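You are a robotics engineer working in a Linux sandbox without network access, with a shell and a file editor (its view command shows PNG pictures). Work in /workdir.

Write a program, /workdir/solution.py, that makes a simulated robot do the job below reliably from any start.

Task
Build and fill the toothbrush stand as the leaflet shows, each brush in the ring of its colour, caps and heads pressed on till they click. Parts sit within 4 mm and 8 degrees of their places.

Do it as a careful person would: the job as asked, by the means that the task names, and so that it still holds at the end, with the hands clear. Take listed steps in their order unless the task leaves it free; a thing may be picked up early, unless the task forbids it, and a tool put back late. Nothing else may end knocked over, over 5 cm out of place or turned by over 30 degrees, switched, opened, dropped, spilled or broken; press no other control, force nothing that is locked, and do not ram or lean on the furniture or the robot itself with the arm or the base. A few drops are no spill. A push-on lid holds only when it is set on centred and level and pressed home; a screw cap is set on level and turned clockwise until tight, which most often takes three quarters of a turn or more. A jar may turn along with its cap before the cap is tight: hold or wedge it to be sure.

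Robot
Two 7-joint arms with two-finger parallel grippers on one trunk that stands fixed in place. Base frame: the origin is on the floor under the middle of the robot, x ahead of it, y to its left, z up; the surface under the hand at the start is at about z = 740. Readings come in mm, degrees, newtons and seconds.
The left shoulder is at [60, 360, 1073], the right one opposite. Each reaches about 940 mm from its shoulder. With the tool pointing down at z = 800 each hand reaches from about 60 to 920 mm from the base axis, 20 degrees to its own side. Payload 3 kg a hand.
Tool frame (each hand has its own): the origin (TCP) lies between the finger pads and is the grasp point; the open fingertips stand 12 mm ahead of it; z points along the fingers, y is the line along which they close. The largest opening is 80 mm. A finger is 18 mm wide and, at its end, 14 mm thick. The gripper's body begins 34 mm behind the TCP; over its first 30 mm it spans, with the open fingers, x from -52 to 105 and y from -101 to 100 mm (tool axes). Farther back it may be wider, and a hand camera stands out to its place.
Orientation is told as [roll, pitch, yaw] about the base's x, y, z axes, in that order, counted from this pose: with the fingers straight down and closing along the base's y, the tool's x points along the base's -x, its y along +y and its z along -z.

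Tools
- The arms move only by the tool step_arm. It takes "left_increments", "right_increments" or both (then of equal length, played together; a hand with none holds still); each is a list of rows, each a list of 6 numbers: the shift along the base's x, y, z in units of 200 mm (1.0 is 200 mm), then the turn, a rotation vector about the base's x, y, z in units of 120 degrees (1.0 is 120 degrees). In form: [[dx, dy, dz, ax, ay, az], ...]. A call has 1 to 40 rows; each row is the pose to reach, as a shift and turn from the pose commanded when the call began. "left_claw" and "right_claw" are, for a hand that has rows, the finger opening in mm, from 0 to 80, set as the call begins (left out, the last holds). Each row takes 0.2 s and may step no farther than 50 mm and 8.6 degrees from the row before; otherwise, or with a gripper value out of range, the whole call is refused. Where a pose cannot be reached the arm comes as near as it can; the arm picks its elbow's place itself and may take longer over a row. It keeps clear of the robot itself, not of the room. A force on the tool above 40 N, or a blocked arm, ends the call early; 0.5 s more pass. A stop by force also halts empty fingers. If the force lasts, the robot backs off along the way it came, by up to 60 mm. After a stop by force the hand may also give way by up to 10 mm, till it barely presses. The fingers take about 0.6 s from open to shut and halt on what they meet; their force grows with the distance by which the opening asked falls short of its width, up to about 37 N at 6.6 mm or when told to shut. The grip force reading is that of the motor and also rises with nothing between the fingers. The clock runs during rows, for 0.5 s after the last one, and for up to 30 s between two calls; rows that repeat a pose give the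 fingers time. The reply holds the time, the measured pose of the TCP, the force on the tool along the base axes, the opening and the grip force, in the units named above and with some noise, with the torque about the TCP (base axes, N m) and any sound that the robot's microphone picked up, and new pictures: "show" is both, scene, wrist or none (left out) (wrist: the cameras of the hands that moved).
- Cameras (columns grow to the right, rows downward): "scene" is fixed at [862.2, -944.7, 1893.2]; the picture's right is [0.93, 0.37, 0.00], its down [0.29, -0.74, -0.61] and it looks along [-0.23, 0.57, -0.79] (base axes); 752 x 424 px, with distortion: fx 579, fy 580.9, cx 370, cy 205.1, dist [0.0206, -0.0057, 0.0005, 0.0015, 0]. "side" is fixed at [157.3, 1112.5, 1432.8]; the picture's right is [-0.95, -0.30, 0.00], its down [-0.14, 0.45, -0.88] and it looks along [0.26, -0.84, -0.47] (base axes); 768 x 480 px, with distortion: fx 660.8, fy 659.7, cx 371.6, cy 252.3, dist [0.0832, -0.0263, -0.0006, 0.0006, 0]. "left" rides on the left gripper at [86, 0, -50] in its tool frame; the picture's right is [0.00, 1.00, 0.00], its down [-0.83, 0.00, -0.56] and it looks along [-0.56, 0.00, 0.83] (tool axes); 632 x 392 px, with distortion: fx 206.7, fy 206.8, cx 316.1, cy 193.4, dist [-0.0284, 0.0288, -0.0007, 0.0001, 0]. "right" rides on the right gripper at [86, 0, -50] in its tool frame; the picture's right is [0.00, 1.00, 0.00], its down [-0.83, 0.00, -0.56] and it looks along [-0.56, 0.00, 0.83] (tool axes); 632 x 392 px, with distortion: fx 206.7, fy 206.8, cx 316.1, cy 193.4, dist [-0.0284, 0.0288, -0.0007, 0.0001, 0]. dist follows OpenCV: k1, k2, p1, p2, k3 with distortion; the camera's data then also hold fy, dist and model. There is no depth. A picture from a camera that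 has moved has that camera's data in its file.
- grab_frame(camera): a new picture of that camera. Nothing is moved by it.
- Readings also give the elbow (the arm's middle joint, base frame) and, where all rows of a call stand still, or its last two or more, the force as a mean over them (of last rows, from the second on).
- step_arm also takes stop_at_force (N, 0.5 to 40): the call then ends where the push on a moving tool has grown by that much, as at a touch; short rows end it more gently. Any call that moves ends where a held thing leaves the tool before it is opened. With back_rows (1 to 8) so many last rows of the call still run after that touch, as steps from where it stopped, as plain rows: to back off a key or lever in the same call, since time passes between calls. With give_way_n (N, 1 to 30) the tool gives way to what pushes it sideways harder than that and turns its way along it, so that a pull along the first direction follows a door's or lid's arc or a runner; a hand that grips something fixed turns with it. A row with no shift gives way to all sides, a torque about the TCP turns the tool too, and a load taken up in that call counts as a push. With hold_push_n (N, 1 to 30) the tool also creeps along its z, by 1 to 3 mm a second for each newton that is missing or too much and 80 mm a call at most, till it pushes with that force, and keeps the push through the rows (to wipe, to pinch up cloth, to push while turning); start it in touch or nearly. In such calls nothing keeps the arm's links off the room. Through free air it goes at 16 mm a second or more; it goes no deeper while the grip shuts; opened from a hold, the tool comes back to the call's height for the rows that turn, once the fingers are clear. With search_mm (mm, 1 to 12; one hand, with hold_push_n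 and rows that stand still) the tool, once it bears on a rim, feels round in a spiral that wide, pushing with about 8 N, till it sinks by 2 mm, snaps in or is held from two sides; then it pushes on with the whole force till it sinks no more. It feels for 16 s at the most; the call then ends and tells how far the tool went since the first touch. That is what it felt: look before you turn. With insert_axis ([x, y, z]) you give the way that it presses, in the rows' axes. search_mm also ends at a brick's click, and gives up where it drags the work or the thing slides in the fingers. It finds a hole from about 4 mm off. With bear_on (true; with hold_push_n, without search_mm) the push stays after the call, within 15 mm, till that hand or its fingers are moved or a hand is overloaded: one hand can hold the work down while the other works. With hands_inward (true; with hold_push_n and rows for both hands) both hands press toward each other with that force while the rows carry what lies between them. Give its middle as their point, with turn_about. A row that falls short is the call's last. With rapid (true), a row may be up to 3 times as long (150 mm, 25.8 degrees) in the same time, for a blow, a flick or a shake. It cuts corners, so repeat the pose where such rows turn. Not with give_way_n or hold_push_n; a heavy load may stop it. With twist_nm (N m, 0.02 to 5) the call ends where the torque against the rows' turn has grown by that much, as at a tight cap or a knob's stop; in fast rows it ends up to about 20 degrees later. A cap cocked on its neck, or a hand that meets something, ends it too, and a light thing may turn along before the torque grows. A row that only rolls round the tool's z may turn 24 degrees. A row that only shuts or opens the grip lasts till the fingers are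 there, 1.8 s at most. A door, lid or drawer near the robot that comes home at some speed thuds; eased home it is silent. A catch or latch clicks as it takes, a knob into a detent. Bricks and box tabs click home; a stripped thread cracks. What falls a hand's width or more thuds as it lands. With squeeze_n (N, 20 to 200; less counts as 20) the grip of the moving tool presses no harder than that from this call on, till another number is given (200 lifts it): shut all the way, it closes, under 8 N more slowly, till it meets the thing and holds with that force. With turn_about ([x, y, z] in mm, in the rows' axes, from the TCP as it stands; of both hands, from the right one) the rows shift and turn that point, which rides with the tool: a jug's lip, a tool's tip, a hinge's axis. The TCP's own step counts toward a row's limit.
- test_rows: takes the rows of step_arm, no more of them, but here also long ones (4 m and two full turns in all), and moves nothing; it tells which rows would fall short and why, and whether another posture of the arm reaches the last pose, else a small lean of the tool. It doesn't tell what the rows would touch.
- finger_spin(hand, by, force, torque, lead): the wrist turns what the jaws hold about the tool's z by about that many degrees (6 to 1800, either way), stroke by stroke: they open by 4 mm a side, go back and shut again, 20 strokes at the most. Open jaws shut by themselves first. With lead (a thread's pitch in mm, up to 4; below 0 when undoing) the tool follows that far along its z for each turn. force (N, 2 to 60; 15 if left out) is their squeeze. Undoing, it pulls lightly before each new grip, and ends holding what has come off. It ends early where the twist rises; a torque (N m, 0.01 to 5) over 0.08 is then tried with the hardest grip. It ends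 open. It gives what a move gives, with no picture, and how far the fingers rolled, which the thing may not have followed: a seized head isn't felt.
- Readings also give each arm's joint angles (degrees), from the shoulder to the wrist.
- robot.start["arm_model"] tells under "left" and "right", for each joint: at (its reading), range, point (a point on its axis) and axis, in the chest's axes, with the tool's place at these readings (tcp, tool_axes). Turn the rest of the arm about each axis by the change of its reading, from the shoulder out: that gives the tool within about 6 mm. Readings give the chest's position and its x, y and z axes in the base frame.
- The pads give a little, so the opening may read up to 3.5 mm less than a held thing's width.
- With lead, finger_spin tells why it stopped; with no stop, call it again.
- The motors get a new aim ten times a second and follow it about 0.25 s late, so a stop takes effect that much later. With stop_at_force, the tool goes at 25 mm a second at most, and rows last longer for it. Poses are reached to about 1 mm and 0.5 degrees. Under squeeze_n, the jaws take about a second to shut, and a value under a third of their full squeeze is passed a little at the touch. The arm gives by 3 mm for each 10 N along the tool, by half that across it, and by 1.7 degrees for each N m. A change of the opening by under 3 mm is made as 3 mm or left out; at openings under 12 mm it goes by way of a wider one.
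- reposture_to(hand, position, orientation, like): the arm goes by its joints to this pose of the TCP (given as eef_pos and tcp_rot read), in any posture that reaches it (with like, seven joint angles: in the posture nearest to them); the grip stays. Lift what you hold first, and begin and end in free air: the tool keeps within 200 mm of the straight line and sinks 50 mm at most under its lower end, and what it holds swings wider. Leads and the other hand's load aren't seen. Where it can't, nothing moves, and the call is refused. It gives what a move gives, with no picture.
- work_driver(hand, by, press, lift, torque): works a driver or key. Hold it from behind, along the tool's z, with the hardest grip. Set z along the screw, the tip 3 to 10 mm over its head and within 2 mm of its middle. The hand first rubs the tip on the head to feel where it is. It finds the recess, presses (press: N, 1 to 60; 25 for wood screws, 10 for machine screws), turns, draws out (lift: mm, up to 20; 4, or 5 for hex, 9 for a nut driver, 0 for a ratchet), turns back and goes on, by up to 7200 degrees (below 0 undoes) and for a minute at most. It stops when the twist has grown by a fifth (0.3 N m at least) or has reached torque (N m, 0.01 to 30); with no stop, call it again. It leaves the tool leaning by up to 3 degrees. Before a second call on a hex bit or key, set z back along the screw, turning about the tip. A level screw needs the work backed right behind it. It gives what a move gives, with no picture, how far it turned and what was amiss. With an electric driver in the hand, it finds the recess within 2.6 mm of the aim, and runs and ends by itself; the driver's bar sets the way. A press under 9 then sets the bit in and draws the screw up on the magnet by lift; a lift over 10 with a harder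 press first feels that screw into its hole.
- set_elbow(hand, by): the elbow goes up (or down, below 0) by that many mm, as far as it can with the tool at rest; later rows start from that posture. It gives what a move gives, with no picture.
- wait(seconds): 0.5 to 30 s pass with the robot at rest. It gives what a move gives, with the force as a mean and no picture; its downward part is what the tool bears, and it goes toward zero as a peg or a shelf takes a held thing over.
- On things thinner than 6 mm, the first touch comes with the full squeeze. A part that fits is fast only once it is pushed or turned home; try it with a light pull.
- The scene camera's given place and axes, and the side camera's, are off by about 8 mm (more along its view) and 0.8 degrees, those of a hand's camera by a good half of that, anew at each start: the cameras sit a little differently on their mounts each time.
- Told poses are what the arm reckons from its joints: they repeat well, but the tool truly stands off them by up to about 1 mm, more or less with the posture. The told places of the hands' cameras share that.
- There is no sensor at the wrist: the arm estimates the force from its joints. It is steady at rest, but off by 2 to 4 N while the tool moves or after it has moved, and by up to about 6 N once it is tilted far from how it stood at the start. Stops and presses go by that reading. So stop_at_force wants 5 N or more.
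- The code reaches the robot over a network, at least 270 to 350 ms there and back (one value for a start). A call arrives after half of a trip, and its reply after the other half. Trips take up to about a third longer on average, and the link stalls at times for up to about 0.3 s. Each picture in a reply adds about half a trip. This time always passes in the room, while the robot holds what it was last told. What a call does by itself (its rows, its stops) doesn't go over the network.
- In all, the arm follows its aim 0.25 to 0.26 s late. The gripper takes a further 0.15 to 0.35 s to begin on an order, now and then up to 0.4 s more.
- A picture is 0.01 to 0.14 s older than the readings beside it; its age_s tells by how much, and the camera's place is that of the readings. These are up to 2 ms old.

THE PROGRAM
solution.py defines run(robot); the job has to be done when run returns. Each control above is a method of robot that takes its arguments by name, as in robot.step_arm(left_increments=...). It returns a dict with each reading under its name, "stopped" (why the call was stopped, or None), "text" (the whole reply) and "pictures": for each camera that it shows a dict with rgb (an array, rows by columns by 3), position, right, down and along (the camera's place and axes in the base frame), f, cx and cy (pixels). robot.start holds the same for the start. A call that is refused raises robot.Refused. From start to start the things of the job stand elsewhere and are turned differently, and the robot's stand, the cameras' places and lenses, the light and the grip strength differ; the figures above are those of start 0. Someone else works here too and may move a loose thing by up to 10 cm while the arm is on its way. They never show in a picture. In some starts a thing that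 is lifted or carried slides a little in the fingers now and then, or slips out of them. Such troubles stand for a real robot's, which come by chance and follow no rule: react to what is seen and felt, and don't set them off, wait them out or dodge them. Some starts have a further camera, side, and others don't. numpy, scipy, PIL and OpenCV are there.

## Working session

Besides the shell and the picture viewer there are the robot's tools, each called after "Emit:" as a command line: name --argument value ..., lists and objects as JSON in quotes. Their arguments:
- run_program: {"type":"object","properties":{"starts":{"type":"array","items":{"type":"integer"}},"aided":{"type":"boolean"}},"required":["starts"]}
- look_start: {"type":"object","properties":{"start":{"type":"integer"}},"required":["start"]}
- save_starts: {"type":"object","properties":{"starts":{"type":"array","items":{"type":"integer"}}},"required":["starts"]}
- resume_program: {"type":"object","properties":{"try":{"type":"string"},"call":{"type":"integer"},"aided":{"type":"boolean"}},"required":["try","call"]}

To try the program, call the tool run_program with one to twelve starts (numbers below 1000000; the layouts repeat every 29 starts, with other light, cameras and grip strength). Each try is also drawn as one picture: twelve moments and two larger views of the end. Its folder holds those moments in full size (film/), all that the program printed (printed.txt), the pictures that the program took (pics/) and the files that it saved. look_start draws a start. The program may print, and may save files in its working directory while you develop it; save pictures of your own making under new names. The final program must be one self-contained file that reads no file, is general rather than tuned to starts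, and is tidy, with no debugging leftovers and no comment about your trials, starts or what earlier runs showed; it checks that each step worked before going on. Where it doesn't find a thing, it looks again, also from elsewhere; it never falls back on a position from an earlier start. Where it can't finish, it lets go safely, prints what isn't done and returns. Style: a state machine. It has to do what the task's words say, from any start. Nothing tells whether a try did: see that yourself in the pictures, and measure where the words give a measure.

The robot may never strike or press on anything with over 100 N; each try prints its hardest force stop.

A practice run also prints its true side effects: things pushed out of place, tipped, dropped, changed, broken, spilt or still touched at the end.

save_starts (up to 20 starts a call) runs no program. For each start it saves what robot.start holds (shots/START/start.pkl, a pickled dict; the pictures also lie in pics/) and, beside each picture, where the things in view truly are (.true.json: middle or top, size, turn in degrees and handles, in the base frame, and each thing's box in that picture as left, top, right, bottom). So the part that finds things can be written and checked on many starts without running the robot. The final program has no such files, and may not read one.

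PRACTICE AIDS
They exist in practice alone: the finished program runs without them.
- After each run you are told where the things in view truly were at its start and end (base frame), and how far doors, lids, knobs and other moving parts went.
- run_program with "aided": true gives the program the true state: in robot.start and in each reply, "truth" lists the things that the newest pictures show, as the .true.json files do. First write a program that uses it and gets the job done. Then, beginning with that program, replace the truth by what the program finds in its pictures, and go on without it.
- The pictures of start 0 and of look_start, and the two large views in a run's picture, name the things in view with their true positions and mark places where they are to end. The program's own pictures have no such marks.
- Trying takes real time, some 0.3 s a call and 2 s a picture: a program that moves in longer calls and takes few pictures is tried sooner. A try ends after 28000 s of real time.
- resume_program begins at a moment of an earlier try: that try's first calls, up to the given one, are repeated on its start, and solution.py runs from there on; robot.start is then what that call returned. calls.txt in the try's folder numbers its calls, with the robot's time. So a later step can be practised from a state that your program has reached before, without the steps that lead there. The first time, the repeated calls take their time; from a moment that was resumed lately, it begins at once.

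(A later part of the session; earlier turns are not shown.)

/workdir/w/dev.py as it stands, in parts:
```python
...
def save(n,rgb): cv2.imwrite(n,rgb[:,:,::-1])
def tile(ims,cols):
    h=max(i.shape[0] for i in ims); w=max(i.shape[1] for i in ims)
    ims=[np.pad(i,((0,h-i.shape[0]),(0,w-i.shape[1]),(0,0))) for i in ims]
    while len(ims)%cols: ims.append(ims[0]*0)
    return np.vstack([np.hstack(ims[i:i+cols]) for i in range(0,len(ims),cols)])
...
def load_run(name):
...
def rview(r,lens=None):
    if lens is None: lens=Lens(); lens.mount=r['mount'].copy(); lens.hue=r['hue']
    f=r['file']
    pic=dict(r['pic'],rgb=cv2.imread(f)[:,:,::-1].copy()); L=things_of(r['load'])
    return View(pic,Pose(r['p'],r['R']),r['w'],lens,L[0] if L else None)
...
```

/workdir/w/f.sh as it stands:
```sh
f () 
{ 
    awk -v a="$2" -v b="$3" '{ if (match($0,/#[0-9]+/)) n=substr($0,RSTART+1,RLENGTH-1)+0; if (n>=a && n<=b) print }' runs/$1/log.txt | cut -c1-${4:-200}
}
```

Emit:
run_program --starts '[418,419,420,421,422]' --aided true

```text
start 418: the program ran to its end; ended at 662 s after 250 calls; force stops 0; side effects: none; picture: runs/033_start418/film.png
truly, at the start (base frame, mm): bamboo base middle [514.0, 63.0, 753.0], turned -90.0 degrees; side board middle [485.0, 347.0, 784.0], turned -78.0 degrees; rinsing cup middle [387.0, 556.0, 775.0], turned 31.0 degrees; side board middle [498.0, 288.0, 784.0], turned -78.0 degrees; rinsing cup middle [356.0, 244.0, 775.0], turned -180.0 degrees; brush shelf middle [616.0, 381.0, 762.0], turned -106.0 degrees; pink brush handle middle [624.0, -275.0, 810.0], turned -85.0 degrees; green brush handle middle [616.0, -176.0, 810.0], turned -85.0 degrees; blue brush handle middle [628.0, -325.0, 810.0], turned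 -85.0 degrees; orange brush handle middle [620.0, -226.0, 810.0], turned -85.0 degrees; toothpaste dispenser middle [401.0, -112.0, 789.0], turned 97.0 degrees; sand timer middle [380.0, -2.0, 774.0], turned -177.0 degrees; pin cap middle [441.0, 406.0, 747.0], turned 7.0 degrees; pin cap middle [312.0, 101.0, 747.0], turned -146.0 degrees; pink brush head middle [570.0, -230.0, 778.0], turned -85.0 degrees; green brush head middle [578.0, -329.0, 778.0], turned -85.0 degrees
truly, at the end (base frame, mm): bamboo base middle [514.0, 63.0, 753.0], turned -90.0 degrees; side board middle [555.0, -59.0, 787.0], turned -90.0 degrees; rinsing cup middle [387.0, 556.0, 775.0], turned 31.0 degrees; side board middle [553.0, 186.0, 787.0], turned -90.0 degrees; rinsing cup middle [356.0, 244.0, 775.0], turned -180.0 degrees; brush shelf middle [554.0, 63.0, 811.0], turned -90.0 degrees; pink brush handle middle [554.0, 142.0, 812.0], turned -88.0 degrees; green brush handle middle [555.0, 89.0, 812.0], turned -90.0 degrees; blue brush handle middle [554.0, 37.0, 812.0], turned -89.0 degrees; orange brush handle middle [554.0, -15.0, 812.0], turned -90.0 degrees; toothpaste dispenser middle [401.0, -112.0, 789.0], turned 97.0 degrees; sand timer middle [380.0, -2.0, 774.0], turned -177.0 degrees; pin cap middle [555.0, -59.0, 823.0], turned 7.0 degrees; pin cap middle [553.0, 186.0, 823.0], turned -144.0 degrees; pink brush head middle [593.0, -40.0, 758.0], turned -87.0 degrees; green brush head middle [578.0, -329.0, 778.0], turned -85.0 degrees
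DROP #43 board; slipped #44 board ; find #46 board board [497.6; plan #63 board ; DROP #225 pink head; slipped #226 head ; find #228 head pink head [5; scan #234 head ; find #248 head pink head [ ; ial, others, ASKEW))
                   ~~~~~~~~~~~~~^^^^^^^^^^^^^^^^^^^^^^^^^^^^^
  File "solution.py", line 762, in fitted_belief
    return 0.0 if floats or inside else belief(views, thing, others), thing.pose
                                        ~~~~~~^^^^^^^^^^^^^^^^^^^^^^
  File "solution.py", line 752, in belief
    share, count = quality(views, thing, scene)
                   ~~~~~~~^^^^^^^^^^^^^^^^^^^^^
  File "solution.py", line 521, in quality
    matched = np.concatenate([Edges(view, thing, scene).matched() for view in views])
ValueError: need at least one array to concatenate

| placed 9 calls 250 cpu 82

start 419: the program ran to its end; ended at 866 s after 298 calls; force stops 0; side effects: none; picture: runs/033_start419/film.png
truly, at the start (base frame, mm): bamboo base middle [675.0, -23.0, 753.0], turned 178.0 degrees; side board middle [606.0, 294.0, 784.0], turned -114.0 degrees; rinsing cup middle [634.0, 508.0, 775.0], turned 4.0 degrees; side board middle [581.0, 239.0, 784.0], turned -114.0 degrees; rinsing cup middle [604.0, 409.0, 775.0], turned -96.0 degrees; brush shelf middle [780.0, 292.0, 762.0], turned -96.0 degrees; pink brush handle middle [736.0, -270.0, 810.0], turned -86.0 degrees; green brush handle middle [728.0, -170.0, 810.0], turned -86.0 degrees; blue brush handle middle [739.0, -320.0, 810.0], turned -86.0 degrees; orange brush handle middle [732.0, -220.0, 810.0], turned -86.0 degrees; toothpaste dispenser middle [462.0, -16.0, 789.0], turned 129.0 degrees; sand timer middle [543.0, -172.0, 774.0], turned 30.0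 degrees; pin cap middle [472.0, 135.0, 747.0], turned -75.0 degrees; pin cap middle [606.0, 135.0, 747.0], turned -11.0 degrees; pink brush head middle [682.0, -224.0, 778.0], turned -86.0 degrees; green brush head middle [689.0, -323.0, 778.0], turned -86.0 degrees
truly, at the end (base frame, mm): bamboo base middle [675.0, -23.0, 753.0], turned 178.0 degrees; side board middle [552.0, -59.0, 787.0], turned 178.0 degrees; rinsing cup middle [634.0, 508.0, 775.0], turned 4.0 degrees; side board middle [796.0, -67.0, 787.0], turned 178.0 degrees; rinsing cup middle [604.0, 409.0, 775.0], turned -96.0 degrees; brush shelf middle [673.0, -62.0, 811.0], turned 178.0 degrees; pink brush handle middle [752.0, -65.0, 812.0], turned 178.0 degrees; green brush handle middle [700.0, -64.0, 812.0], turned 177.0 degrees; blue brush handle middle [648.0, -62.0, 812.0], turned 179.0 degrees; orange brush handle middle [595.0, -60.0, 812.0], turned 179.0 degrees; toothpaste dispenser middle [462.0, -16.0, 789.0], turned 129.0 degrees; sand timer middle [543.0, -172.0, 774.0], turned 30.0 degrees; pin cap middle [552.0, -59.0, 823.0], turned -74.0 degrees; pin cap middle [796.0, -67.0, 823.0], turned -10.0 degrees; pink brush head middle [734.0, -122.0, 748.0], turned 87.0 degrees; green brush head middle [689.0, -323.0, 778.0], turned -86.0 degrees
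DROP #177 orange handle; slipped #178 handle ; find #180 handle orange handl; plan #194 handle ; plan #218 handle ; plan #242 handle ; DROP #268 pink head; slipped #269 head ; find #271 head pink head [ ; plan #283 head ; plan #296 head ; plan #297 head ; give_up #297 head ; Not done: pink head, green head, blue head, orange head, timer, dispenser, cup, cup.
| placed 9 calls 298 cpu 170

start 420: the program ran to its end; ended at 1959 s after 688 calls; force stops 2, the hardest at 60 N; side effects: none; picture: runs/033_start420/film.png
truly, at the start (base frame, mm): bamboo base middle [509.0, -2.0, 753.0], turned -95.0 degrees; side board middle [448.0, 316.0, 784.0], turned -91.0 degrees; rinsing cup middle [353.0, -109.0, 775.0], turned -109.0 degrees; side board middle [447.0, 256.0, 784.0], turned -91.0 degrees; rinsing cup middle [359.0, 184.0, 775.0], turned 112.0 degrees; brush shelf middle [603.0, 304.0, 762.0], turned -81.0 degrees; pink brush handle middle [646.0, -354.0, 810.0], turned -92.0 degrees; green brush handle middle [649.0, -254.0, 810.0], turned -92.0 degrees; blue brush handle middle [644.0, -404.0, 810.0], turned -92.0 degrees; orange brush handle middle [647.0, -304.0, 810.0], turned -92.0 degrees; toothpaste dispenser middle [361.0, -436.0, 789.0], turned -74.0 degrees; sand timer middle [388.0, -254.0, 774.0], turned 40.0 degrees; pin cap middle [399.0, 110.0, 747.0], turned -92.0 degrees; pin cap middle [503.0, 389.0, 747.0], turned -61.0 degrees; pink brush head middle [597.0, -302.0, 778.0], turned -92.0 degrees; green brush head middle [594.0, -402.0, 778.0], turned -92.0 degrees
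truly, at the end (base frame, mm): bamboo base middle [509.0, -2.0, 753.0], turned -95.0 degrees; side board middle [540.0, -127.0, 787.0], turned -94.0 degrees; rinsing cup middle [482.0, 97.0, 793.0], turned -110.0 degrees; side board middle [559.0, 117.0, 787.0], turned -95.0 degrees; rinsing cup middle [466.0, -95.0, 793.0], turned 75.0 degrees; brush shelf middle [550.0, -5.0, 811.0], turned -95.0 degrees; pink brush handle middle [556.0, 73.0, 812.0], turned -95.0 degrees; green brush handle middle [551.0, 21.0, 812.0], turned -92.0 degrees; blue brush handle middle [547.0, -31.0, 812.0], turned -95.0 degrees; orange brush handle middle [543.0, -83.0, 812.0], turned -94.0 degrees; toothpaste dispenser middle [476.0, 28.0, 797.0], turned 37.0 degrees; sand timer middle [472.0, -26.0, 782.0], turned -121.0 degrees; pin cap middle [559.0, 117.0, 823.0], turned -88.0 degrees; pin cap middle [540.0, -127.0, 823.0], turned -57.0 degrees; pink brush head middle [555.0, 73.0, 892.0], turned -94.0 degrees; green brush head middle [550.0, 21.0, 892.0], turned -93.0 degrees
DROP #152 green handle; slipped #153 handle ; find #155 handle green handle; plan #169 handle ; DROP #282 orange head; slipped #283 head ; find #285 head orange head ; plan #300 head ; plan #324 head ; find #334 head orange head ; plan #346 head ; find #355 head orange head ; plan #370 head ; find #379 head orange head ; plan #394 head ; find #402 head orange head ; plan #415 head ; plan #435 head ; find #446 head orange head ; plan #461 head ; find #485 head orange head ; find #499 head orange head ; scan #513 head ; find #528 head orange head ; plan #543 head ; DROP #588 dispenser; slipped #589 dispenser ; find #591 dispenser dispenser [ ; plan #605 dispenser ; plan #629 dispenser ; The stand is built and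 filled.
| placed 17 calls 688 cpu 445

start 421: the program ran to its end; ended at 436 s after 161 calls; force stops 0; side effects: none; picture: runs/033_start421/film.png
truly, at the start (base frame, mm): bamboo base middle [698.0, -125.0, 753.0], turned -85.0 degrees; side board middle [650.0, 185.0, 784.0], turned -90.0 degrees; rinsing cup middle [449.0, 129.0, 775.0], turned 60.0 degrees; side board middle [650.0, 125.0, 784.0], turned -90.0 degrees; rinsing cup middle [486.0, 38.0, 775.0], turned -151.0 degrees; brush shelf middle [739.0, 266.0, 762.0], turned -88.0 degrees; pink brush handle middle [801.0, -458.0, 810.0], turned -97.0 degrees; green brush handle middle [814.0, -359.0, 810.0], turned -97.0 degrees; blue brush handle middle [795.0, -508.0, 810.0], turned -97.0 degrees; orange brush handle middle [808.0, -409.0, 810.0], turned -97.0 degrees; toothpaste dispenser middle [490.0, -131.0, 789.0], turned 166.0 degrees; sand timer middle [619.0, -392.0, 774.0], turned -30.0 degrees; pin cap middle [522.0, 252.0, 747.0], turned -31.0 degrees; pin cap middle [568.0, 205.0, 747.0], turned -114.0 degrees; pink brush head middle [758.0, -402.0, 778.0], turned -97.0 degrees; green brush head middle [745.0, -501.0, 778.0], turned -97.0 degrees
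truly, at the end (base frame, mm): bamboo base middle [698.0, -125.0, 753.0], turned -85.0 degrees; side board middle [728.0, 0.0, 787.0], turned -85.0 degrees; rinsing cup middle [449.0, 129.0, 775.0], turned 60.0 degrees; side board middle [749.0, -244.0, 787.0], turned -85.0 degrees; rinsing cup middle [486.0, 38.0, 775.0], turned -151.0 degrees; brush shelf middle [738.0, -122.0, 811.0], turned -85.0 degrees; pink brush handle middle [801.0, -458.0, 810.0], turned -97.0 degrees; green brush handle middle [814.0, -359.0, 810.0], turned -97.0 degrees; blue brush handle middle [795.0, -508.0, 810.0], turned -97.0 degrees; orange brush handle middle [808.0, -409.0, 810.0], turned -97.0 degrees; toothpaste dispenser middle [490.0, -131.0, 789.0], turned 166.0 degrees; sand timer middle [619.0, -392.0, 774.0], turned -30.0 degrees; pin cap middle [652.0, -32.0, 774.0], turned -31.0 degrees; pin cap middle [728.0, 0.0, 823.0], turned -118.0 degrees; pink brush head middle [758.0, -402.0, 778.0], turned -97.0 degrees; green brush head middle [745.0, -501.0, 778.0], turned -97.0 degrees
DROP #127 cap; slipped #128 cap ; find #130 cap cap [652.9 -; scan #144 cap ; find #161 cap cap [1024.3 ; ial, others, ASKEW))
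                   ~~~~~~~~~~~~~^^^^^^^^^^^^^^^^^^^^^^^^^^^^^
  File "solution.py", line 762, in fitted_belief
    return 0.0 if floats or inside else belief(views, thing, others), thing.pose
                                        ~~~~~~^^^^^^^^^^^^^^^^^^^^^^
  File "solution.py", line 752, in belief
    share, count = quality(views, thing, scene)
                   ~~~~~~~^^^^^^^^^^^^^^^^^^^^^
  File "solution.py", line 521, in quality
    matched = np.concatenate([Edges(view, thing, scene).matched() for view in views])
ValueError: need at least one array to concatenate

| placed 4 calls 161 cpu 54

start 422: the program ran to its end; ended at 1482 s after 543 calls; force stops 0; side effects: none; picture: runs/033_start422/film.png
truly, at the start (base frame, mm): bamboo base middle [487.0, 18.0, 753.0], turned -4.0 degrees; side board middle [553.0, 268.0, 784.0], turned -93.0 degrees; rinsing cup middle [697.0, 71.0, 775.0], turned -77.0 degrees; side board middle [550.0, 208.0, 784.0], turned -93.0 degrees; rinsing cup middle [439.0, 277.0, 775.0], turned 24.0 degrees; brush shelf middle [680.0, 361.0, 762.0], turned -99.0 degrees; pink brush handle middle [725.0, -320.0, 810.0], turned -80.0 degrees; green brush handle middle [709.0, -221.0, 810.0], turned -80.0 degrees; blue brush handle middle [734.0, -369.0, 810.0], turned -80.0 degrees; orange brush handle middle [717.0, -270.0, 810.0], turned -80.0 degrees; toothpaste dispenser middle [466.0, -271.0, 789.0], turned -125.0 degrees; sand timer middle [581.0, -120.0, 774.0], turned 156.0 degrees; pin cap middle [391.0, 141.0, 747.0], turned -53.0 degrees; pin cap middle [766.0, 165.0, 747.0], turned -144.0 degrees; pink brush head middle [667.0, -279.0, 778.0], turned -80.0 degrees; green brush head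 middle [684.0, -377.0, 778.0], turned -80.0 degrees
truly, at the end (base frame, mm): bamboo base middle [487.0, 18.0, 753.0], turned -4.0 degrees; side board middle [611.0, 50.0, 787.0], turned -4.0 degrees; rinsing cup middle [389.0, -12.0, 793.0], turned -84.0 degrees; side board middle [368.0, 66.0, 787.0], turned 176.0 degrees; rinsing cup middle [581.0, -24.0, 793.0], turned 26.0 degrees; brush shelf middle [490.0, 59.0, 811.0], turned -4.0 degrees; pink brush handle middle [411.0, 64.0, 812.0], turned -2.0 degrees; green brush handle middle [464.0, 60.0, 812.0], turned -4.0 degrees; blue brush handle middle [515.0, 57.0, 812.0], turned -3.0 degrees; orange brush handle middle [568.0, 54.0, 812.0], turned -4.0 degrees; toothpaste dispenser middle [456.0, -16.0, 797.0], turned -123.0 degrees; sand timer middle [513.0, -19.0, 782.0], turned 157.0 degrees; pin cap middle [611.0, 50.0, 823.0], turned -56.0 degrees; pin cap middle [368.0, 66.0, 823.0], turned -147.0 degrees; pink brush head middle [411.0, 62.0, 892.0], turned -4.0 degrees; green brush head middle [464.0, 59.0, 892.0], turned -3.0 degrees
DROP #64 board; slipped #65 board ; find #67 board board [564.1; plan #79 board ; DROP #280 orange head; slipped #281 head ; find #283 head orange head ; plan #297 head ; plan #320 head ; slipped #331 head ; find #333 head orange head ; plan #347 head ; plan #371 head ; find #382 head orange head ; plan #397 head ; plan #422 head ; DROP #467 dispenser; slipped #468 dispenser ; find #470 dispenser dispenser [ ; plan #485 dispenser ; The stand is built and filled.
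| placed 17 calls 543 cpu 233
```

```bash
cd /workdir; . w/f.sh; echo 418; f 033_start418 224 251 200 | grep -v "^   #.* n[0-9]* .*[0-9] *$" | cut -c1-150 | grep -v "^   #2[34]" | head -50; echo; echo 419; f 033_start419 268 299 200 | cut -c1-200 | grep -v "^  search" | head -50
```

```text
418
   #224 t582 r n2 [ 570.8 -229.2  781.9] h55/0 e[ 0.1  0.  -1.1] 0.0 F[-2.2, -2.3, -0.8] w9.9 q3:16    LOOK
  fit pink head v1 d(tool)[0.06, 0.69, 0.01] r[ 0.2  0.  -0.1] -> [ 570.3 -228.7  745.8] y-85.4 l0.2 q0.72/132 c0.07
   DROP pink head [563.1 -49.3 900.5]
== slipped #226 ('head', 'pink', -78.0) 
   #227 t589 r n2 [562.2 -39.8 998.1] h53/0 e[-0.1  0.8  0.5] 0.1 F[-0.6, -0.8, -1.4] w32.0 q3:31  thud, thud  
== next_step #228 ('head', 'pink', -78.0) 
== find #228 ('head', 'pink', -78.0) pink head [557.6 -40.2 740. ] y-87.5 l0.0
  search pink head 0.00 [  0.   0. 740.] y0.0 l0.0 0.2s
  search pink head 0.00 [  0.   0. 758.] y0.0 l0.0 0.2s
  search pink head 0.00 [  0.   0. 816.] y0.0 l0.0 0.1s
  search pink head 0.00 [  0.    0.  747.6] y0.0 l90.0 0.2s
  search pink head 0.00 [  0.    0.  765.6] y0.0 l90.0 0.2s
  search pink head 0.00 [  0.    0.  823.6] y0.0 l90.0 0.2s
  locate pink head 0.00 [557.6 -40.2 740. ] y-87.5 l0.0
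== scan #234 ('head', 'pink', -78.0) 
  search pink head 0.21 [ 979.5 -357.7  733.1] y-12.9 l13.9 0.4s
  search pink head 0.00 [  0.   0. 758.] y0.0 l0.0 0.4s
  search pink head 0.00 [  0.   0. 816.] y0.0 l0.0 0.4s
  search pink head 0.00 [  0.    0.  747.6] y0.0 l90.0 0.5s
  search pink head 0.00 [  0.    0.  765.6] y0.0 l90.0 0.5s
  search pink head 0.00 [  0.    0.  823.6] y0.0 l90.0 0.5s
  locate pink head 0.21 [ 973.2 -351.4  727.8] y-16.0 l16.5
== find #248 ('head', 'pink', -78.0) pink head [ 973.2 -351.4  727.8] y-16.0 l16.5
   #250 t662 r n14 [ 836.6 -369.2  963.8] h0/12 e[ 0.4 -0.4 -0.2] 0.2 F[-1.5, -2.6, -1.5] w79.9 q3:0    LOOK
  search pink head 0.10 [ 977.1 -345.3  739.2] y-2.1 l6.9 0.1s
  search pink head 0.00 [  0.   0. 758.] y0.0 l0.0 0.1s
  search pink head 0.00 [  0.   0. 816.] y0.0 l0.0 0.1s
  search pink head 0.00 [  0.    0.  747.6] y0.0 l90.0 0.1s
  search pink head 0.00 [  0.    0.  765.6] y0.0 l90.0 0.1s
  search pink head 0.00 [  0.    0.  823.6] y0.0 l90.0 0.1s
  locate pink head 0.27 [ 982.5 -349.8  741.5] y4.1 l21.2
== examine #250 ('head', 'pink', -78.0) pink head [ 982.5 -349.8  741.5] y4.1 l21.2
Traceback (most recent call last):
  File "solution.py", line 2165, in run
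    try: j.run()
         ~~~~~^^
  File "solution.py", line 1481, in run
    state = state()
  File "solution.py", line 2129, in g
    return f(self)
  File "solution.py", line 1764, in examine
    share = self.seek(50 + part.radius, LEAD)
  File "solution.py", line 1618, in seek
    share, pose = locate(self.views, thing, self.scene, *self.table.window(thing.centre, reach), hints)
                  ~~~~~~^^^^^^^^^^^^^^^^^^^^^^^^^^^^^^^^^^^^^^^^^^^^^^^^^^^^^^^^^^^^^^^^^^^^^^^^^^^^^^^
  File "solution.py", line 2107, in g
    try: r = f(*a, **k)
             ~^^^^^^^^^
  File "solution.py", line 793, in locate
    results.append(fitted_belief(views, trial, others, ASKEW))

419
   #268 t761 r n12 [ 714.2 -150.   893.4] h10/0 e[-0.2  0.2  0.1] 0.4 F[0.6, 1.3, -0.4] w9.2 q3:26    
   DROP pink head [ 714.8 -149.7  856.8]
   #269 t763 r n2 [ 716.4 -146.5  895.6] h10/0 e[ 0.6 -0.1 -0.3] 0.1 F[1.6, 0.1, -0.2] w15.3 q3:26    
== slipped #269 ('head', 'pink', -78.0) 
   #270 t764 r n2 [ 716.5 -147.1  955.6] h10/0 e[ 0.1 -0.6  0. ] 0.1 F[0.9, 1.6, 0.2] w32.3 q3:29    
== next_step #271 ('head', 'pink', -78.0) 
== find #271 ('head', 'pink', -78.0) pink head [ 713.6 -143.7  740. ] y-129.5 l0.0
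   #273 t772 r n13 [ 702.9 -128.3 1022.2] h-60/20 e[-0.6  0.7 -0. ] 0.1 F[0.0, 2.7, -0.1] w79.9 q3:24    LOOK
   #275 t776 r n14 [ 641.1 -166.3 1010.1] h20/5 e[ 0.3  0.1 -0.5] 0.3 F[1.3, 1.6, 1.1] w79.9 q3:33    LOOK
   #277 t780 r n14 [ 712.3 -154.7 1022.6] h100/20 e[-0.5 -0.   0.4] 0.2 F[0.6, 1.1, 1.0] w79.9 q3:37    LOOK
  locate pink head 0.79 [ 701.1 -121.1  747.1] y17.8 l86.5
== examine #277 ('head', 'pink', -78.0) pink head [ 701.1 -121.1  747.1] y17.8 l86.5
   #280 t788 r n7 [ 752.  -142.2  866.5] h100/5 e[0.6 0.1 0.1] 0.5 F[0.9, 2.7, -0.7] w79.9 q3:28    LOOK
   #282 t794 r n25 [ 746.2 -113.7  926.6] h-65/5 e[-0.2  0.1  0.2] 0.6 F[-0.5, 2.3, 0.3] w79.9 q3:5    
   #283 t796 r n6 [ 745.9 -112.   866.3] h-80/5 e[-0.  -0.8 -0.1] 0.4 F[1.4, 1.5, 0.0] w79.9 q3:2    LOOK
  locate pink head 0.71 [ 701.4 -121.   748.1] y17.5 l87.3
  orient pink head [ 701.3 -121.1  748.8] y120.0 l87.4 centre [ 749.1 -120.8  747.5] axis [1.0, -0.04, 0.04] b0.94
== next_step #283 ('head', 'pink', -78.0) 
== plan #283 ('head', 'pink', -78.0) 
== approach #284 ('head', 'pink', -78.0) blue head right cost 1.7 spin None end [510. 140. 747.] tilt 0>0
   #285 t815 r n23 [ 678.8 -173.2  884.3] h54/0 e[-0.3  0.5  0.1] 0.2 F[0.2, 1.3, 1.2] w31.8 q3:23    LOOK
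  fit blue head v1 d(tool)[0.19, 0.72, -0.0] r[-0.  0.  0.] -> [ 678.4 -173.4  746. ] y-85.7 l0.0 q0.64/189 c0.56
   #286 t817 r n3 [ 679.3 -173.1  831.9] h55/0 e[ 0.9  0.3 -0.4] 0.3 F[1.3, 0.7, 1.3] w31.8 q3:22    LOOK
  fit blue head v2 d(tool)[-0.02, -0.13, -0.01] r[0. 0. 0.] -> [ 678.5 -173.5  746. ] y-85.7 l0.0 q0.63/377 c0.53
== grasp #286 ('head', 'pink', -78.0) 
   #287 t818 r n1 [ 678.1 -173.4  827.9] h54/0 e[-0.4  0.1  0. ] 0.3 F[1.1, 1.9, 1.9] w31.8 q3:22    
   #288 t822 r n13 [ 679.1 -174.1  782.9] h54/0 e[ 0.6 -0.6  0.5] 0.3 F[1.0, 1.2, 0.9] w31.8 q3:20 {'stop_at_force': 10}   
   #289 t822 r n1 [ 679.  -174.2  782.8] h54/0 e[-0.1 -0.1 -0.1] 0.1 F[1.0, 1.2, 1.0] w31.8 q3:20    LOOK
  fit blue head v1 d(tool)[0.05, 0.57, -0.01] r[0. 0. 0.] -> [ 678.  -173.2  746. ] y-85.7 l0.0 q0.64/154 c0.60
  fit blue head v3 d(tool)[-0.04, -0.23, -0.04] r[0. 0. 0.] -> [ 678.2 -173.3  746. ] y-85.8 l0.0 q0.63/533 c0.57
   #290 t824 r n2 [ 679.  -174.3  782.8] h55/0 e[ 0.  -0.1  0. ] 0.5 F[0.2, 1.2, 1.7] w8.8 q3:20    LOOK
  fit blue head v1 d(tool)[-0.02, -0.24, -0.0] r[0.1 0.  0.3] -> [ 678.4 -173.4  746. ] y-86.1 l0.1 q0.56/111 c0.56
== carry #290 ('head', 'pink', -78.0) 
   #291 t832 r n27 [510.  139.2 823.5] h50/0 e[-0.5  0.1 -0.3] 0.5 F[1.1, 2.2, 0.9] w8.8 q3:26    LOOK
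   #292 t833 r n1 [510.6 139.3 798. ] h51/1 e[0.1 0.2 0.2] 0.4 F[-0.2, 1.1, 0.8] w8.8 q3:25    
== lower #292 ('head', 'pink', -78.0) height 14.2 err(tool) [ -0.    0.2 -14.2] heard False
   #293 t838 r n23 [510.9 140.1 776.9] h51/1 e[0.3 0.8 6.1] 0.0 F[2.1, 2.3, 0.9] w8.8 q3:24 {'stop_at_force': 8}  23 (right hand): the force on the tool changed by as much as 
== release #293 ('head', 'pink', -78.0) height -6.9 err(tool) [-0.8  0.5  6.9] heard False
   #294 t840 r n2 [510.5 139.7 776.9] h51/1 e[-0.4 -0.4  0. ] 0.0 F[2.0, 2.1, 0.5] w31.8 q3:24    
== verify #294 ('head', 'pink', -78.0) 
   #295 t842 r n5 [510.2 139.4 831.2] h51/1 e[-0.3 -0.3 -0.2] 0.0 F[1.2, 1.4, 0.5] w31.8 q3:26    LOOK
   #296 t843 r n4 [511.1 139.5 875.3] h51/1 e[ 0.6 -0.2 -0.1] 0.0 F[1.2, 1.7, 0.7] w31.8 q3:28    LOOK
  fit blue head v2 d(tool)[0.06, -0.77, -0.0] r[-0.1 -0.   5.2] -> [510.6 139.5 740. ] y-95.2 l0.0 q0.61/385 c0.53
== next_step #296 ('head', 'pink', -78.0) 
== plan #296 ('head', 'pink', -78.0) 
   #297 t857 r n22 [ 539.7 -740.1 1060.3] h-30/0 e[-0.3 -0.1  0.3] 0.5 F[0.0, 1.7, 0.4] w31.8 q3:-9    
== plan #297 ('head', 'pink', -78.0) 
== give_up #297 ('head', 'pink', -78.0) 
== finish #297 ('head', 'pink', -78.0) 
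   #298 t866 r n1 [ 539.8 -740.  1060.4] h-30/0 e[-0.2  0.   0.4] 0.4 F[0.2, 1.4, 0.2] w31.8 q3:-9    
```

```bash
cd /workdir; . w/f.sh; f 033_start420 282 560 220 | grep -E "^== (approach|find|examine|release|back|slipped|missed)|orient|locate|SLIP|above 40|force on the tool (rose|went|was)" | cut -c1-175; echo 422;  f 033_start422 280 440 220 | grep -E "^== (approach|find|examine|release|back|slipped|missed)|orient|SLIP" | cut -c1-175
```

```text
== slipped #283 ('head', 'orange', 78.0) 
== find #285 ('head', 'orange', 78.0) orange head [ 542.2 -102.1  740. ] y-94.4 l0.0
  locate orange head 0.76 [ 461.6 -184.2  745.1] y59.5 l85.0
== examine #291 ('head', 'orange', 78.0) orange head [ 461.6 -184.2  745.1] y59.5 l85.0
  locate orange head 0.76 [ 461.6 -184.2  746.7] y60.5 l85.7
  orient orange head [ 461.5 -184.1  747.3] y107.6 l86.8 centre [ 507.3 -170.   745.8] axis [0.95, 0.29, 0.06] b0.92
== approach #301 ('head', 'orange', 78.0) orange head right cost 8.6 spin None end [ 480.  -305.   750.1] tilt 21>18
== release #310 ('head', 'orange', 78.0) height -2.5 err(tool) [-0.5 -0.4  2.5] heard False
== examine #313 ('head', 'orange', 78.0) orange head [ 480.  -305.   750.1] y-12.4 l90.0
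  locate orange head 0.91 [ 480.5 -304.6  747.3] y-12.2 l86.9
  orient orange head [ 480.5 -304.6  747.3] y-12.1 l86.6 centre [ 469.9 -351.3  746. ] axis [-0.22, -0.97, 0.06] b0.91
== approach #326 ('head', 'orange', 78.0) orange head right cost 9.1 spin None end [360.  25. 740.] tilt 27>60
== find #334 ('head', 'orange', 78.0) orange head [ 480.5 -303.8  747.1] y-11.9 l87.2
  locate orange head 0.98 [ 480.4 -301.6  746.1] y-12.5 l86.3
== examine #340 ('head', 'orange', 78.0) orange head [ 480.4 -301.6  746.1] y-12.5 l86.3
  locate orange head 0.87 [ 480.3 -301.8  746.8] y-13.4 l86.6
  orient orange head [ 480.3 -301.8  747.3] y-14.6 l86.6 centre [ 468.6 -348.3  745.9] axis [-0.24, -0.97, 0.06] b0.87
== approach #347 ('head', 'orange', 78.0) orange head right cost 9.3 spin None end [360.  25. 740.] tilt 27>60
== find #355 ('head', 'orange', 78.0) orange head [ 480.1 -301.5  747.2] y-14.0 l87.1
  locate orange head 0.96 [ 481.  -301.   745.2] y-13.8 l86.1
== examine #363 ('head', 'orange', 78.0) orange head [ 481.  -301.   745.2] y-13.8 l86.1
  locate orange head 0.80 [ 480.8 -301.   747. ] y-13.6 l86.8
  orient orange head [ 480.7 -301.1  747.3] y-12.7 l86.9 centre [ 469.  -347.5  745.8] axis [-0.25, -0.97, 0.05] b0.87
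== approach #371 ('head', 'orange', 78.0) orange head right cost 9.4 spin None end [360.  25. 740.] tilt 27>60
== find #379 ('head', 'orange', 78.0) orange head [ 480.7 -300.9  747.4] y-14.0 l87.0
  locate orange head 0.97 [ 479.8 -298.7  746. ] y-13.9 l86.0
== examine #385 ('head', 'orange', 78.0) orange head [ 479.8 -298.7  746. ] y-13.9 l86.0
  locate orange head 0.80 [ 480.  -298.8  746.7] y-14.8 l86.5
  orient orange head [ 480.1 -298.8  747.9] y26.2 l86.7 centre [ 470.1 -345.7  747.5] axis [-0.26, -0.96, 0.06] b0.67
== approach #396 ('head', 'orange', 78.0) orange head right cost 9.3 spin None end [360.  25. 740.] tilt 27>60
== find #402 ('head', 'orange', 78.0) orange head [ 480.3 -297.4  746.4] y26.0 l87.6
  locate orange head 0.63 [ 440.2 -374.3  746.4] y-81.4 l87.5
== examine #409 ('head', 'orange', 78.0) orange head [ 440.2 -374.3  746.4] y-81.4 l87.5
  locate orange head 0.61 [ 439.9 -374.5  747.5] y-61.2 l87.5
  orient orange head [ 440.2 -374.6  748.2] y29.0 l87.1 centre [ 432.3 -421.8  747.6] axis [-0.22, -0.97, 0.05] b0.68
== approach #416 ('head', 'orange', 78.0) orange head right cost 4.8 spin None end [ 480.  -395.   751.2] tilt 27>24
== release #426 ('head', 'orange', 78.0) height -3.4 err(tool) [-0.3  0.4  3.4] heard False
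== examine #429 ('head', 'orange', 78.0) orange head [ 480.  -395.   751.2] y-151.0 l90.0
  locate orange head 0.73 [ 479.1 -394.1  747.4] y-150.1 l87.5
  orient orange head [ 479.3 -394.2  747.6] y124.0 l87.2 centre [ 492. -348.  747.] axis [0.21, 0.98, 0.05] b0.72
== approach #438 ('head', 'orange', 78.0) orange head left cost 13.2 spin None end [360.  265.  740.4] tilt 27>57
== find #446 ('head', 'orange', 78.0) orange head [ 480.5 -394.3  746.9] y123.8 l85.5
  locate orange head 0.75 [ 480.6 -399.   746.1] y124.2 l85.7
== examine #453 ('head', 'orange', 78.0) orange head [ 480.6 -399.   746.1] y124.2 l85.7
  locate orange head 0.75 [ 480.6 -399.1  747.1] y132.2 l86.5
  orient orange head [ 480.6 -399.   747.3] y-139.6 l85.7 centre [ 486.7 -351.5  748.3] axis [0.19, 0.98, 0.07] b0.81
== approach #462 ('head', 'orange', 78.0) orange head right cost 8.0 spin None end [ 480. -215.  740.] tilt 42>44
== release #471 ('head', 'orange', 78.0) height 0.2 err(tool) [ 0.4 -0.2 -0.2] heard False
== examine #474 ('head', 'orange', 78.0) orange head [ 480. -215.  740.] y-109.6 l0.0
  locate orange head 0.16 [ 480.4 -217.6  739.8] y-112.1 l1.1
== find #485 ('head', 'orange', 78.0) orange head [ 480. -215.  740.] y-109.6 l0.0
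  locate orange head 0.41 [ 479.5 -218.7  740.4] y-118.2 l5.7
== examine #491 ('head', 'orange', 78.0) orange head [ 479.5 -218.7  740.4] y-118.2 l5.7
  locate orange head 0.24 [ 479.4 -217.9  739.8] y-121.4 l3.6
== find #499 ('head', 'orange', 78.0) orange head [ 479.5 -218.7  740.4] y-118.2 l5.7
  locate orange head 0.36 [ 479.6 -218.4  740.1] y-119.1 l4.7
== examine #505 ('head', 'orange', 78.0) orange head [ 479.6 -218.4  740.1] y-119.1 l4.7
  locate orange head 0.20 [ 479.5 -217.8  739.8] y-121.8 l3.3
  locate orange head 0.28 [ 480.3 -218.3  739.7] y-120.0 l2.3
== find #528 ('head', 'orange', 78.0) orange head [ 480.3 -218.3  739.7] y-120.0 l2.3
  locate orange head 0.43 [ 479.8 -218.2  739.8] y-121.7 l4.3
== examine #534 ('head', 'orange', 78.0) orange head [ 479.8 -218.2  739.8] y-121.7 l4.3
  locate orange head 0.28 [ 479.2 -218.1  739.9] y-124.2 l4.1
  orient orange head [ 480.  -217.3  740. ] y-152.2 l0.0 centre [ 478.  -213.6  787.7] axis [0.0, -0.0, 1.0] b0.51
== approach #544 ('head', 'orange', 78.0) orange head right cost 5.9 spin 0 end [542.9 -82.8 860. ] tilt 7>7
== release #558 ('head', 'orange', 78.0) height 0.2 err(tool) [-0.8  2.3 -0.2] heard True
422
== slipped #281 ('head', 'orange', 78.0) 
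== find #283 ('head', 'orange', 78.0) orange head [ 663.1 -293.8  740. ] y-74.7 l0.0
== examine #289 ('head', 'orange', 78.0) orange head [ 622.7 -301.6  747. ] y-42.4 l85.2
  orient orange head [ 622.9 -300.9  747.3] y-128.6 l85.5 centre [ 669.7 -293.5  754. ] axis [0.99, 0.1, 0.08] b0.57
== approach #298 ('head', 'orange', 78.0) orange head right cost 11.4 spin None end [ 380. -220.  740.] tilt 33>52
== release #307 ('head', 'orange', 78.0) height -0.6 err(tool) [0.1 0.  0.6] heard False
== examine #310 ('head', 'orange', 78.0) orange head [ 380. -220.  740.] y171.4 l0.0
  orient orange head [ 378.5 -220.2  740. ] y167.6 l0.0 centre [ 379.4 -216.1  787.7] axis [0.0, 0.0, 1.0] b0.65
== approach #323 ('head', 'orange', 78.0) orange head left cost 3.1 spin 0 end [567.   53.7 860. ] tilt 7>7
   SLIPPED [ 426.3 -150.9  851.1] 0.0 stopped in row 10 (left hand): the held thing left the tool; the commanded pose is now the measured one
== slipped #331 ('head', 'orange', 78.0) 
== find #333 ('head', 'orange', 78.0) orange head [ 424.1 -147.8  740. ] y-144.1 l0.0
== examine #341 ('head', 'orange', 78.0) orange head [ 412.8 -165.3  746. ] y-78.4 l93.8
  orient orange head [ 413.4 -165.3  749.8] y-150.7 l96.7 centre [ 429.6 -210.3  748.3] axis [0.35, -0.93, -0.12] b0.74
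== approach #348 ('head', 'orange', 78.0) orange head right cost 7.4 spin None end [ 440.  -400.   747.6] tilt 24>31
== release #358 ('head', 'orange', 78.0) height -0.4 err(tool) [ 0.5 -0.2  0.4] heard False
== examine #361 ('head', 'orange', 78.0) orange head [ 440.  -400.   747.6] y89.3 l90.0
  orient orange head [ 437.3 -400.5  749.4] y88.2 l96.1 centre [ 390.3 -391.   748.4] axis [-0.98, 0.18, -0.11] b0.70
== approach #374 ('head', 'orange', 78.0) orange head left cost 21.3 spin None end [ 440.  -160.   740.4] tilt 33>60
== find #382 ('head', 'orange', 78.0) orange head [ 437.  -399.9  749.6] y88.2 l96.2
== examine #389 ('head', 'orange', 78.0) orange head [ 443.9 -400.3  748.9] y95.5 l95.3
  orient orange head [ 444.1 -400.1  749.4] y87.8 l96.1 centre [ 396.9 -391.5  748.4] axis [-0.98, 0.17, -0.11] b0.81
== approach #400 ('head', 'orange', 78.0) orange head left cost 21.5 spin None end [ 440.  -160.   740.4] tilt 33>60
== release #410 ('head', 'orange', 78.0) height -0.3 err(tool) [-0.3  0.5  0.3] heard False
== examine #413 ('head', 'orange', 78.0) orange head [ 440.  -160.   740.4] y-62.2 l3.0
  orient orange head [ 440.7 -159.9  740. ] y-61.0 l0.0 centre [ 437.1 -161.9  787.7] axis [0.0, -0.0, 1.0] b0.78
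== approach #425 ('head', 'orange', 78.0) orange head left cost 2.1 spin 0 end [567.   53.7 860. ] tilt 0>0
== release #439 ('head', 'orange', 78.0) height -0.5 err(tool) [0.7 2.5 0.5] heard True
```

```bash
cd /workdir; . w/f.sh; f 033_start420 326 335 230 | cut -c1-230 | grep -v "^  search"; f 033_start420 398 403 230 | cut -c1-230| grep -v "^  search"; f 033_start420 442 447 230 | cut -c1-230| grep -v "^  search"; echo; f 033_start422 378 383 230 | cut -c1-230| grep -v "^  search"; grep -n -i "40 N\|above\|over " runs/033_start420/log.txt | cut -c1-230 | head
```

```text
== approach #326 ('head', 'orange', 78.0) orange head right cost 9.1 spin None end [360.  25. 740.] tilt 27>60
   #327 t906 r n24 [ 473.6 -337.   832.5] h77/27 e[ 0.3 -0.7 -0.5] 0.3 F[-0.1, -0.1, 2.2] w23.5 q3:16    LOOK
  fit orange head v1 d(tool)[-0.96, 0.32, 1.15] r[-0.1 -0.9  0.2] -> [ 480.5 -303.2  746.7] y-12.4 l87.6 q0.91/158 c0.57
   #328 t907 r n3 [ 472.7 -334.4  780.9] h77/28 e[-0.5  0.7  0.7] 0.5 F[0.0, 0.1, 1.0] w23.5 q3:14    LOOK
  fit orange head v2 d(tool)[0.56, -0.18, -1.02] r[0.1 0.4 0.1] -> [ 480.5 -304.2  747.4] y-12.5 l87.2 q0.90/322 c0.38
== grasp #328 ('head', 'orange', 78.0) 
   #329 t909 r n1 [ 474.1 -335.9  777.1] h77/28 e[1.  0.1 0.2] 0.1 F[0.7, -1.2, 1.3] w23.5 q3:14    
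   #330 t911 r n6 [ 472.5 -336.4  757.2] h76/28 e[-0.6 -0.4 -0.5] 0.5 F[1.0, -0.5, 0.8] w23.5 q3:14 {'stop_at_force': 10}   
   #331 t912 r n1 [ 472.5 -336.3  757.2] h77/28 e[0.  0.1 0. ] 0.2 F[0.7, -0.6, 0.6] w23.5 q3:14    LOOK
  fit orange head v1 d(tool)[0.8, -0.02, -0.13] r[ 0.9 -0.   0.1] -> [ 480.3 -304.9  747.1] y-12.3 l87.2 q0.75/110 c0.18
  fit orange head v3 d(tool)[-0.98, 0.1, 0.46] r[-0.5  0.  -0.4] -> [ 480.5 -303.8  747.1] y-11.9 l87.2 q0.87/422 c0.32
   #332 t914 r n2 [ 472.8 -338.5  761.6] h77/28 e[ 0.3 -2.2  4.4] 0.1 F[0.3, -0.5, 1.0] w5.9 q3:14   1 (right hand): the force on the tool passed its limit at 60 LOOK
   #333 t915 r n2 [ 473.8 -339.2  761.5] h77/28 e[ 1.  -0.7 -0.1] 0.1 F[0.2, 0.3, 1.4] w23.8 q3:14    
   #334 t917 r n2 [ 472.4 -338.8  820.7] h77/27 e[-1.4  0.4 -0.2] 0.6 F[0.1, 0.2, 0.5] w23.8 q3:12    
== next_step #334 ('head', 'orange', 78.0) 
== find #334 ('head', 'orange', 78.0) orange head [ 480.5 -303.8  747.1] y-11.9 l87.2
   #398 t1116 r n3 [ 471.3 -328.   779.6] h75/28 e[-0.5  0.5 -0.2] 0.2 F[1.0, 0.6, 1.0] w23.7 q3:46    LOOK
  fit orange head v2 d(tool)[0.13, -0.03, -0.11] r[-0.1  0.2  0.2] -> [ 480.3 -297.4  746.4] y26.0 l87.6 q0.42/328 c0.28
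== grasp #398 ('head', 'orange', 78.0) 
   #399 t1117 r n1 [ 471.6 -329.   775.3] h75/28 e[-0.2 -0.3 -0.3] 0.3 F[0.3, 0.2, 1.2] w23.7 q3:46    
   #400 t1119 r n6 [ 472.4 -328.9  756.2] h75/28 e[ 0.6 -0.2  0.2] 0.2 F[-0.3, -0.7, 1.7] w23.7 q3:44 {'stop_at_force': 10}   
   #401 t1120 r n1 [ 472.4 -329.   756.2] h75/28 e[ 0.  -0.1  0. ] 0.1 F[-0.3, -0.8, 1.6] w23.7 q3:44    LOOK
  fit orange head v1 d(tool)[-1.09, 0.26, -1.92] r[ 1.1 -1.1 -0.2] -> [ 480.1 -297.2  748.6] y26.7 l88.8 q0.19/107 c0.00
   #402 t1122 r n2 [ 472.4 -329.2  819.3] h75/28 e[ 0.  -0.2 -0.3] 0.6 F[0.5, -0.8, 0.3] w23.7 q3:48    
== next_step #402 ('head', 'orange', 78.0) 
== find #402 ('head', 'orange', 78.0) orange head [ 480.3 -297.4  746.4] y26.0 l87.6
   #442 t1278 l n6 [ 486.8 -363.1  758.2] h-102/26 e[-0.3 -0.1  0.3] 0.2 F[-2.0, 0.3, -0.8] w24.1 q3:20 {'stop_at_force': 10}   
   #443 t1279 l n1 [ 486.9 -362.9  757.9] h-102/26 e[ 0.1  0.2 -0.3] 0.0 F[-2.3, 0.2, -0.9] w24.1 q3:20    LOOK
  fit orange head v1 d(tool)[-1.49, -0.1, 0.68] r[-0.3 -0.1  0.6] -> [ 480.  -396.1  746.8] y123.1 l85.8 q0.71/146 c0.10
  fit orange head v3 d(tool)[1.64, 0.07, -0.89] r[ 0.2  0.3 -0.4] -> [ 480.5 -394.3  746.9] y123.8 l85.5 q0.75/477 c0.14
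   #444 t1281 l n2 [ 488.2 -363.4  761.6] h-102/26 e[ 1.3 -0.5  3.7] 0.3 F[-0.5, -1.3, 3.1] w6.1 q3:20    LOOK
   #445 t1284 l n2 [ 488.1 -363.3  761.5] h-102/26 e[-0.1  0.1 -0.1] 0.1 F[-1.7, -1.4, -1.9] w24.1 q3:20    
   #446 t1285 l n2 [ 486.4 -362.2  815.7] h-102/26 e[-1.7  1.1 -4.8] 0.5 F[-2.8, 0.8, -1.2] w24.1 q3:21    
== next_step #446 ('head', 'orange', 78.0) 
== find #446 ('head', 'orange', 78.0) orange head [ 480.5 -394.3  746.9] y123.8 l85.5
   #447 t1293 l n31 [ 540.6  739.8 1061. ] h30/0 e[ 0.6 -0.2  1. ] 0.3 F[-1.8, -1.2, -1.3] w24.1 q3:-22    

   #378 t1046 l n6 [ 411.  -395.1  758.1] h-10/34 e[0.  0.1 0.2] 0.1 F[-1.8, -0.4, 0.4] w24.1 q3:24 {'stop_at_force': 10}   
   #379 t1047 l n1 [ 411.  -395.1  758.3] h-10/34 e[0.  0.  0.2] 0.0 F[-1.9, -0.3, 0.4] w24.1 q3:24    LOOK
  fit orange head v1 d(tool)[2.9, -0.21, -1.25] r[ 1.3  1.3 -0. ] -> [ 434.6 -399.6  749.1] y88.1 l95.8 q0.61/103 c0.10
  fit orange head v3 d(tool)[-2.34, 0.15, 0.93] r[-0.5 -0.4 -0.2] -> [ 437.  -399.9  749.6] y88.2 l96.2 q0.83/506 c0.30
   #380 t1049 l n2 [ 410.5 -395.6  759.7] h-10/34 e[-0.5 -0.5  1.4] 0.1 F[-2.4, -1.2, 3.4] w6.1 q3:24    LOOK
   #381 t1050 l n2 [ 410.6 -395.6  757.9] h-10/34 e[ 0.1  0.  -1.8] 0.0 F[-0.6, -0.2, -0.8] w24.5 q3:24    
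   #382 t1052 l n2 [ 410.4 -394.5  820.7] h-11/34 e[-0.2  1.1 -1.3] 0.2 F[-1.0, -0.3, -0.9] w24.5 q3:29    
== next_step #382 ('head', 'orange', 78.0) 
== find #382 ('head', 'orange', 78.0) orange head [ 437.  -399.9  749.6] y88.2 l96.2
   #383 t1059 l n31 [ 540.1  739.7 1061.5] h30/0 e[ 0.1 -0.3  1.5] 0.2 F[-0.8, 0.0, -0.9] w24.5 q3:-18    
```

```bash
cd /workdir/w; cat > s6.py <<'E'
from dev import *
ims=[]
for a in sys.argv[1:]:
    run,ns=a.split(':'); R=load_run(run)
    for n in map(int,ns.split(',')):
        v=rview(R[n]); im=np.clip(v.image[170:330,216:416]*1.5,0,255).astype(np.uint8); im=cv2.resize(im,None,fx=2,fy=2,interpolation=cv2.INTER_CUBIC); cv2.putText(im,f"{n}",(4,20),0,.7,(255,255,0),2); ims.append(im)
save('a.png',tile(ims,3))
E
python3 s6.py 033_start420:328,331,332,441,443,444 033_start422:379,380,409
```

```text
Traceback (most recent call last):
  File "/workdir/w/s6.py", line 6, in <module>
    v=rview(R[n]); im=np.clip(v.image[170:330,216:416]*1.5,0,255).astype(np.uint8); im=cv2.resize(im,None,fx=2,fy=2,interpolation=cv2.INTER_CUBIC); cv2.putText(im,f"{n}",(4,20),0,.7,(255,255,0),2); ims.append(im)
            ~^^^
KeyError: 441
```

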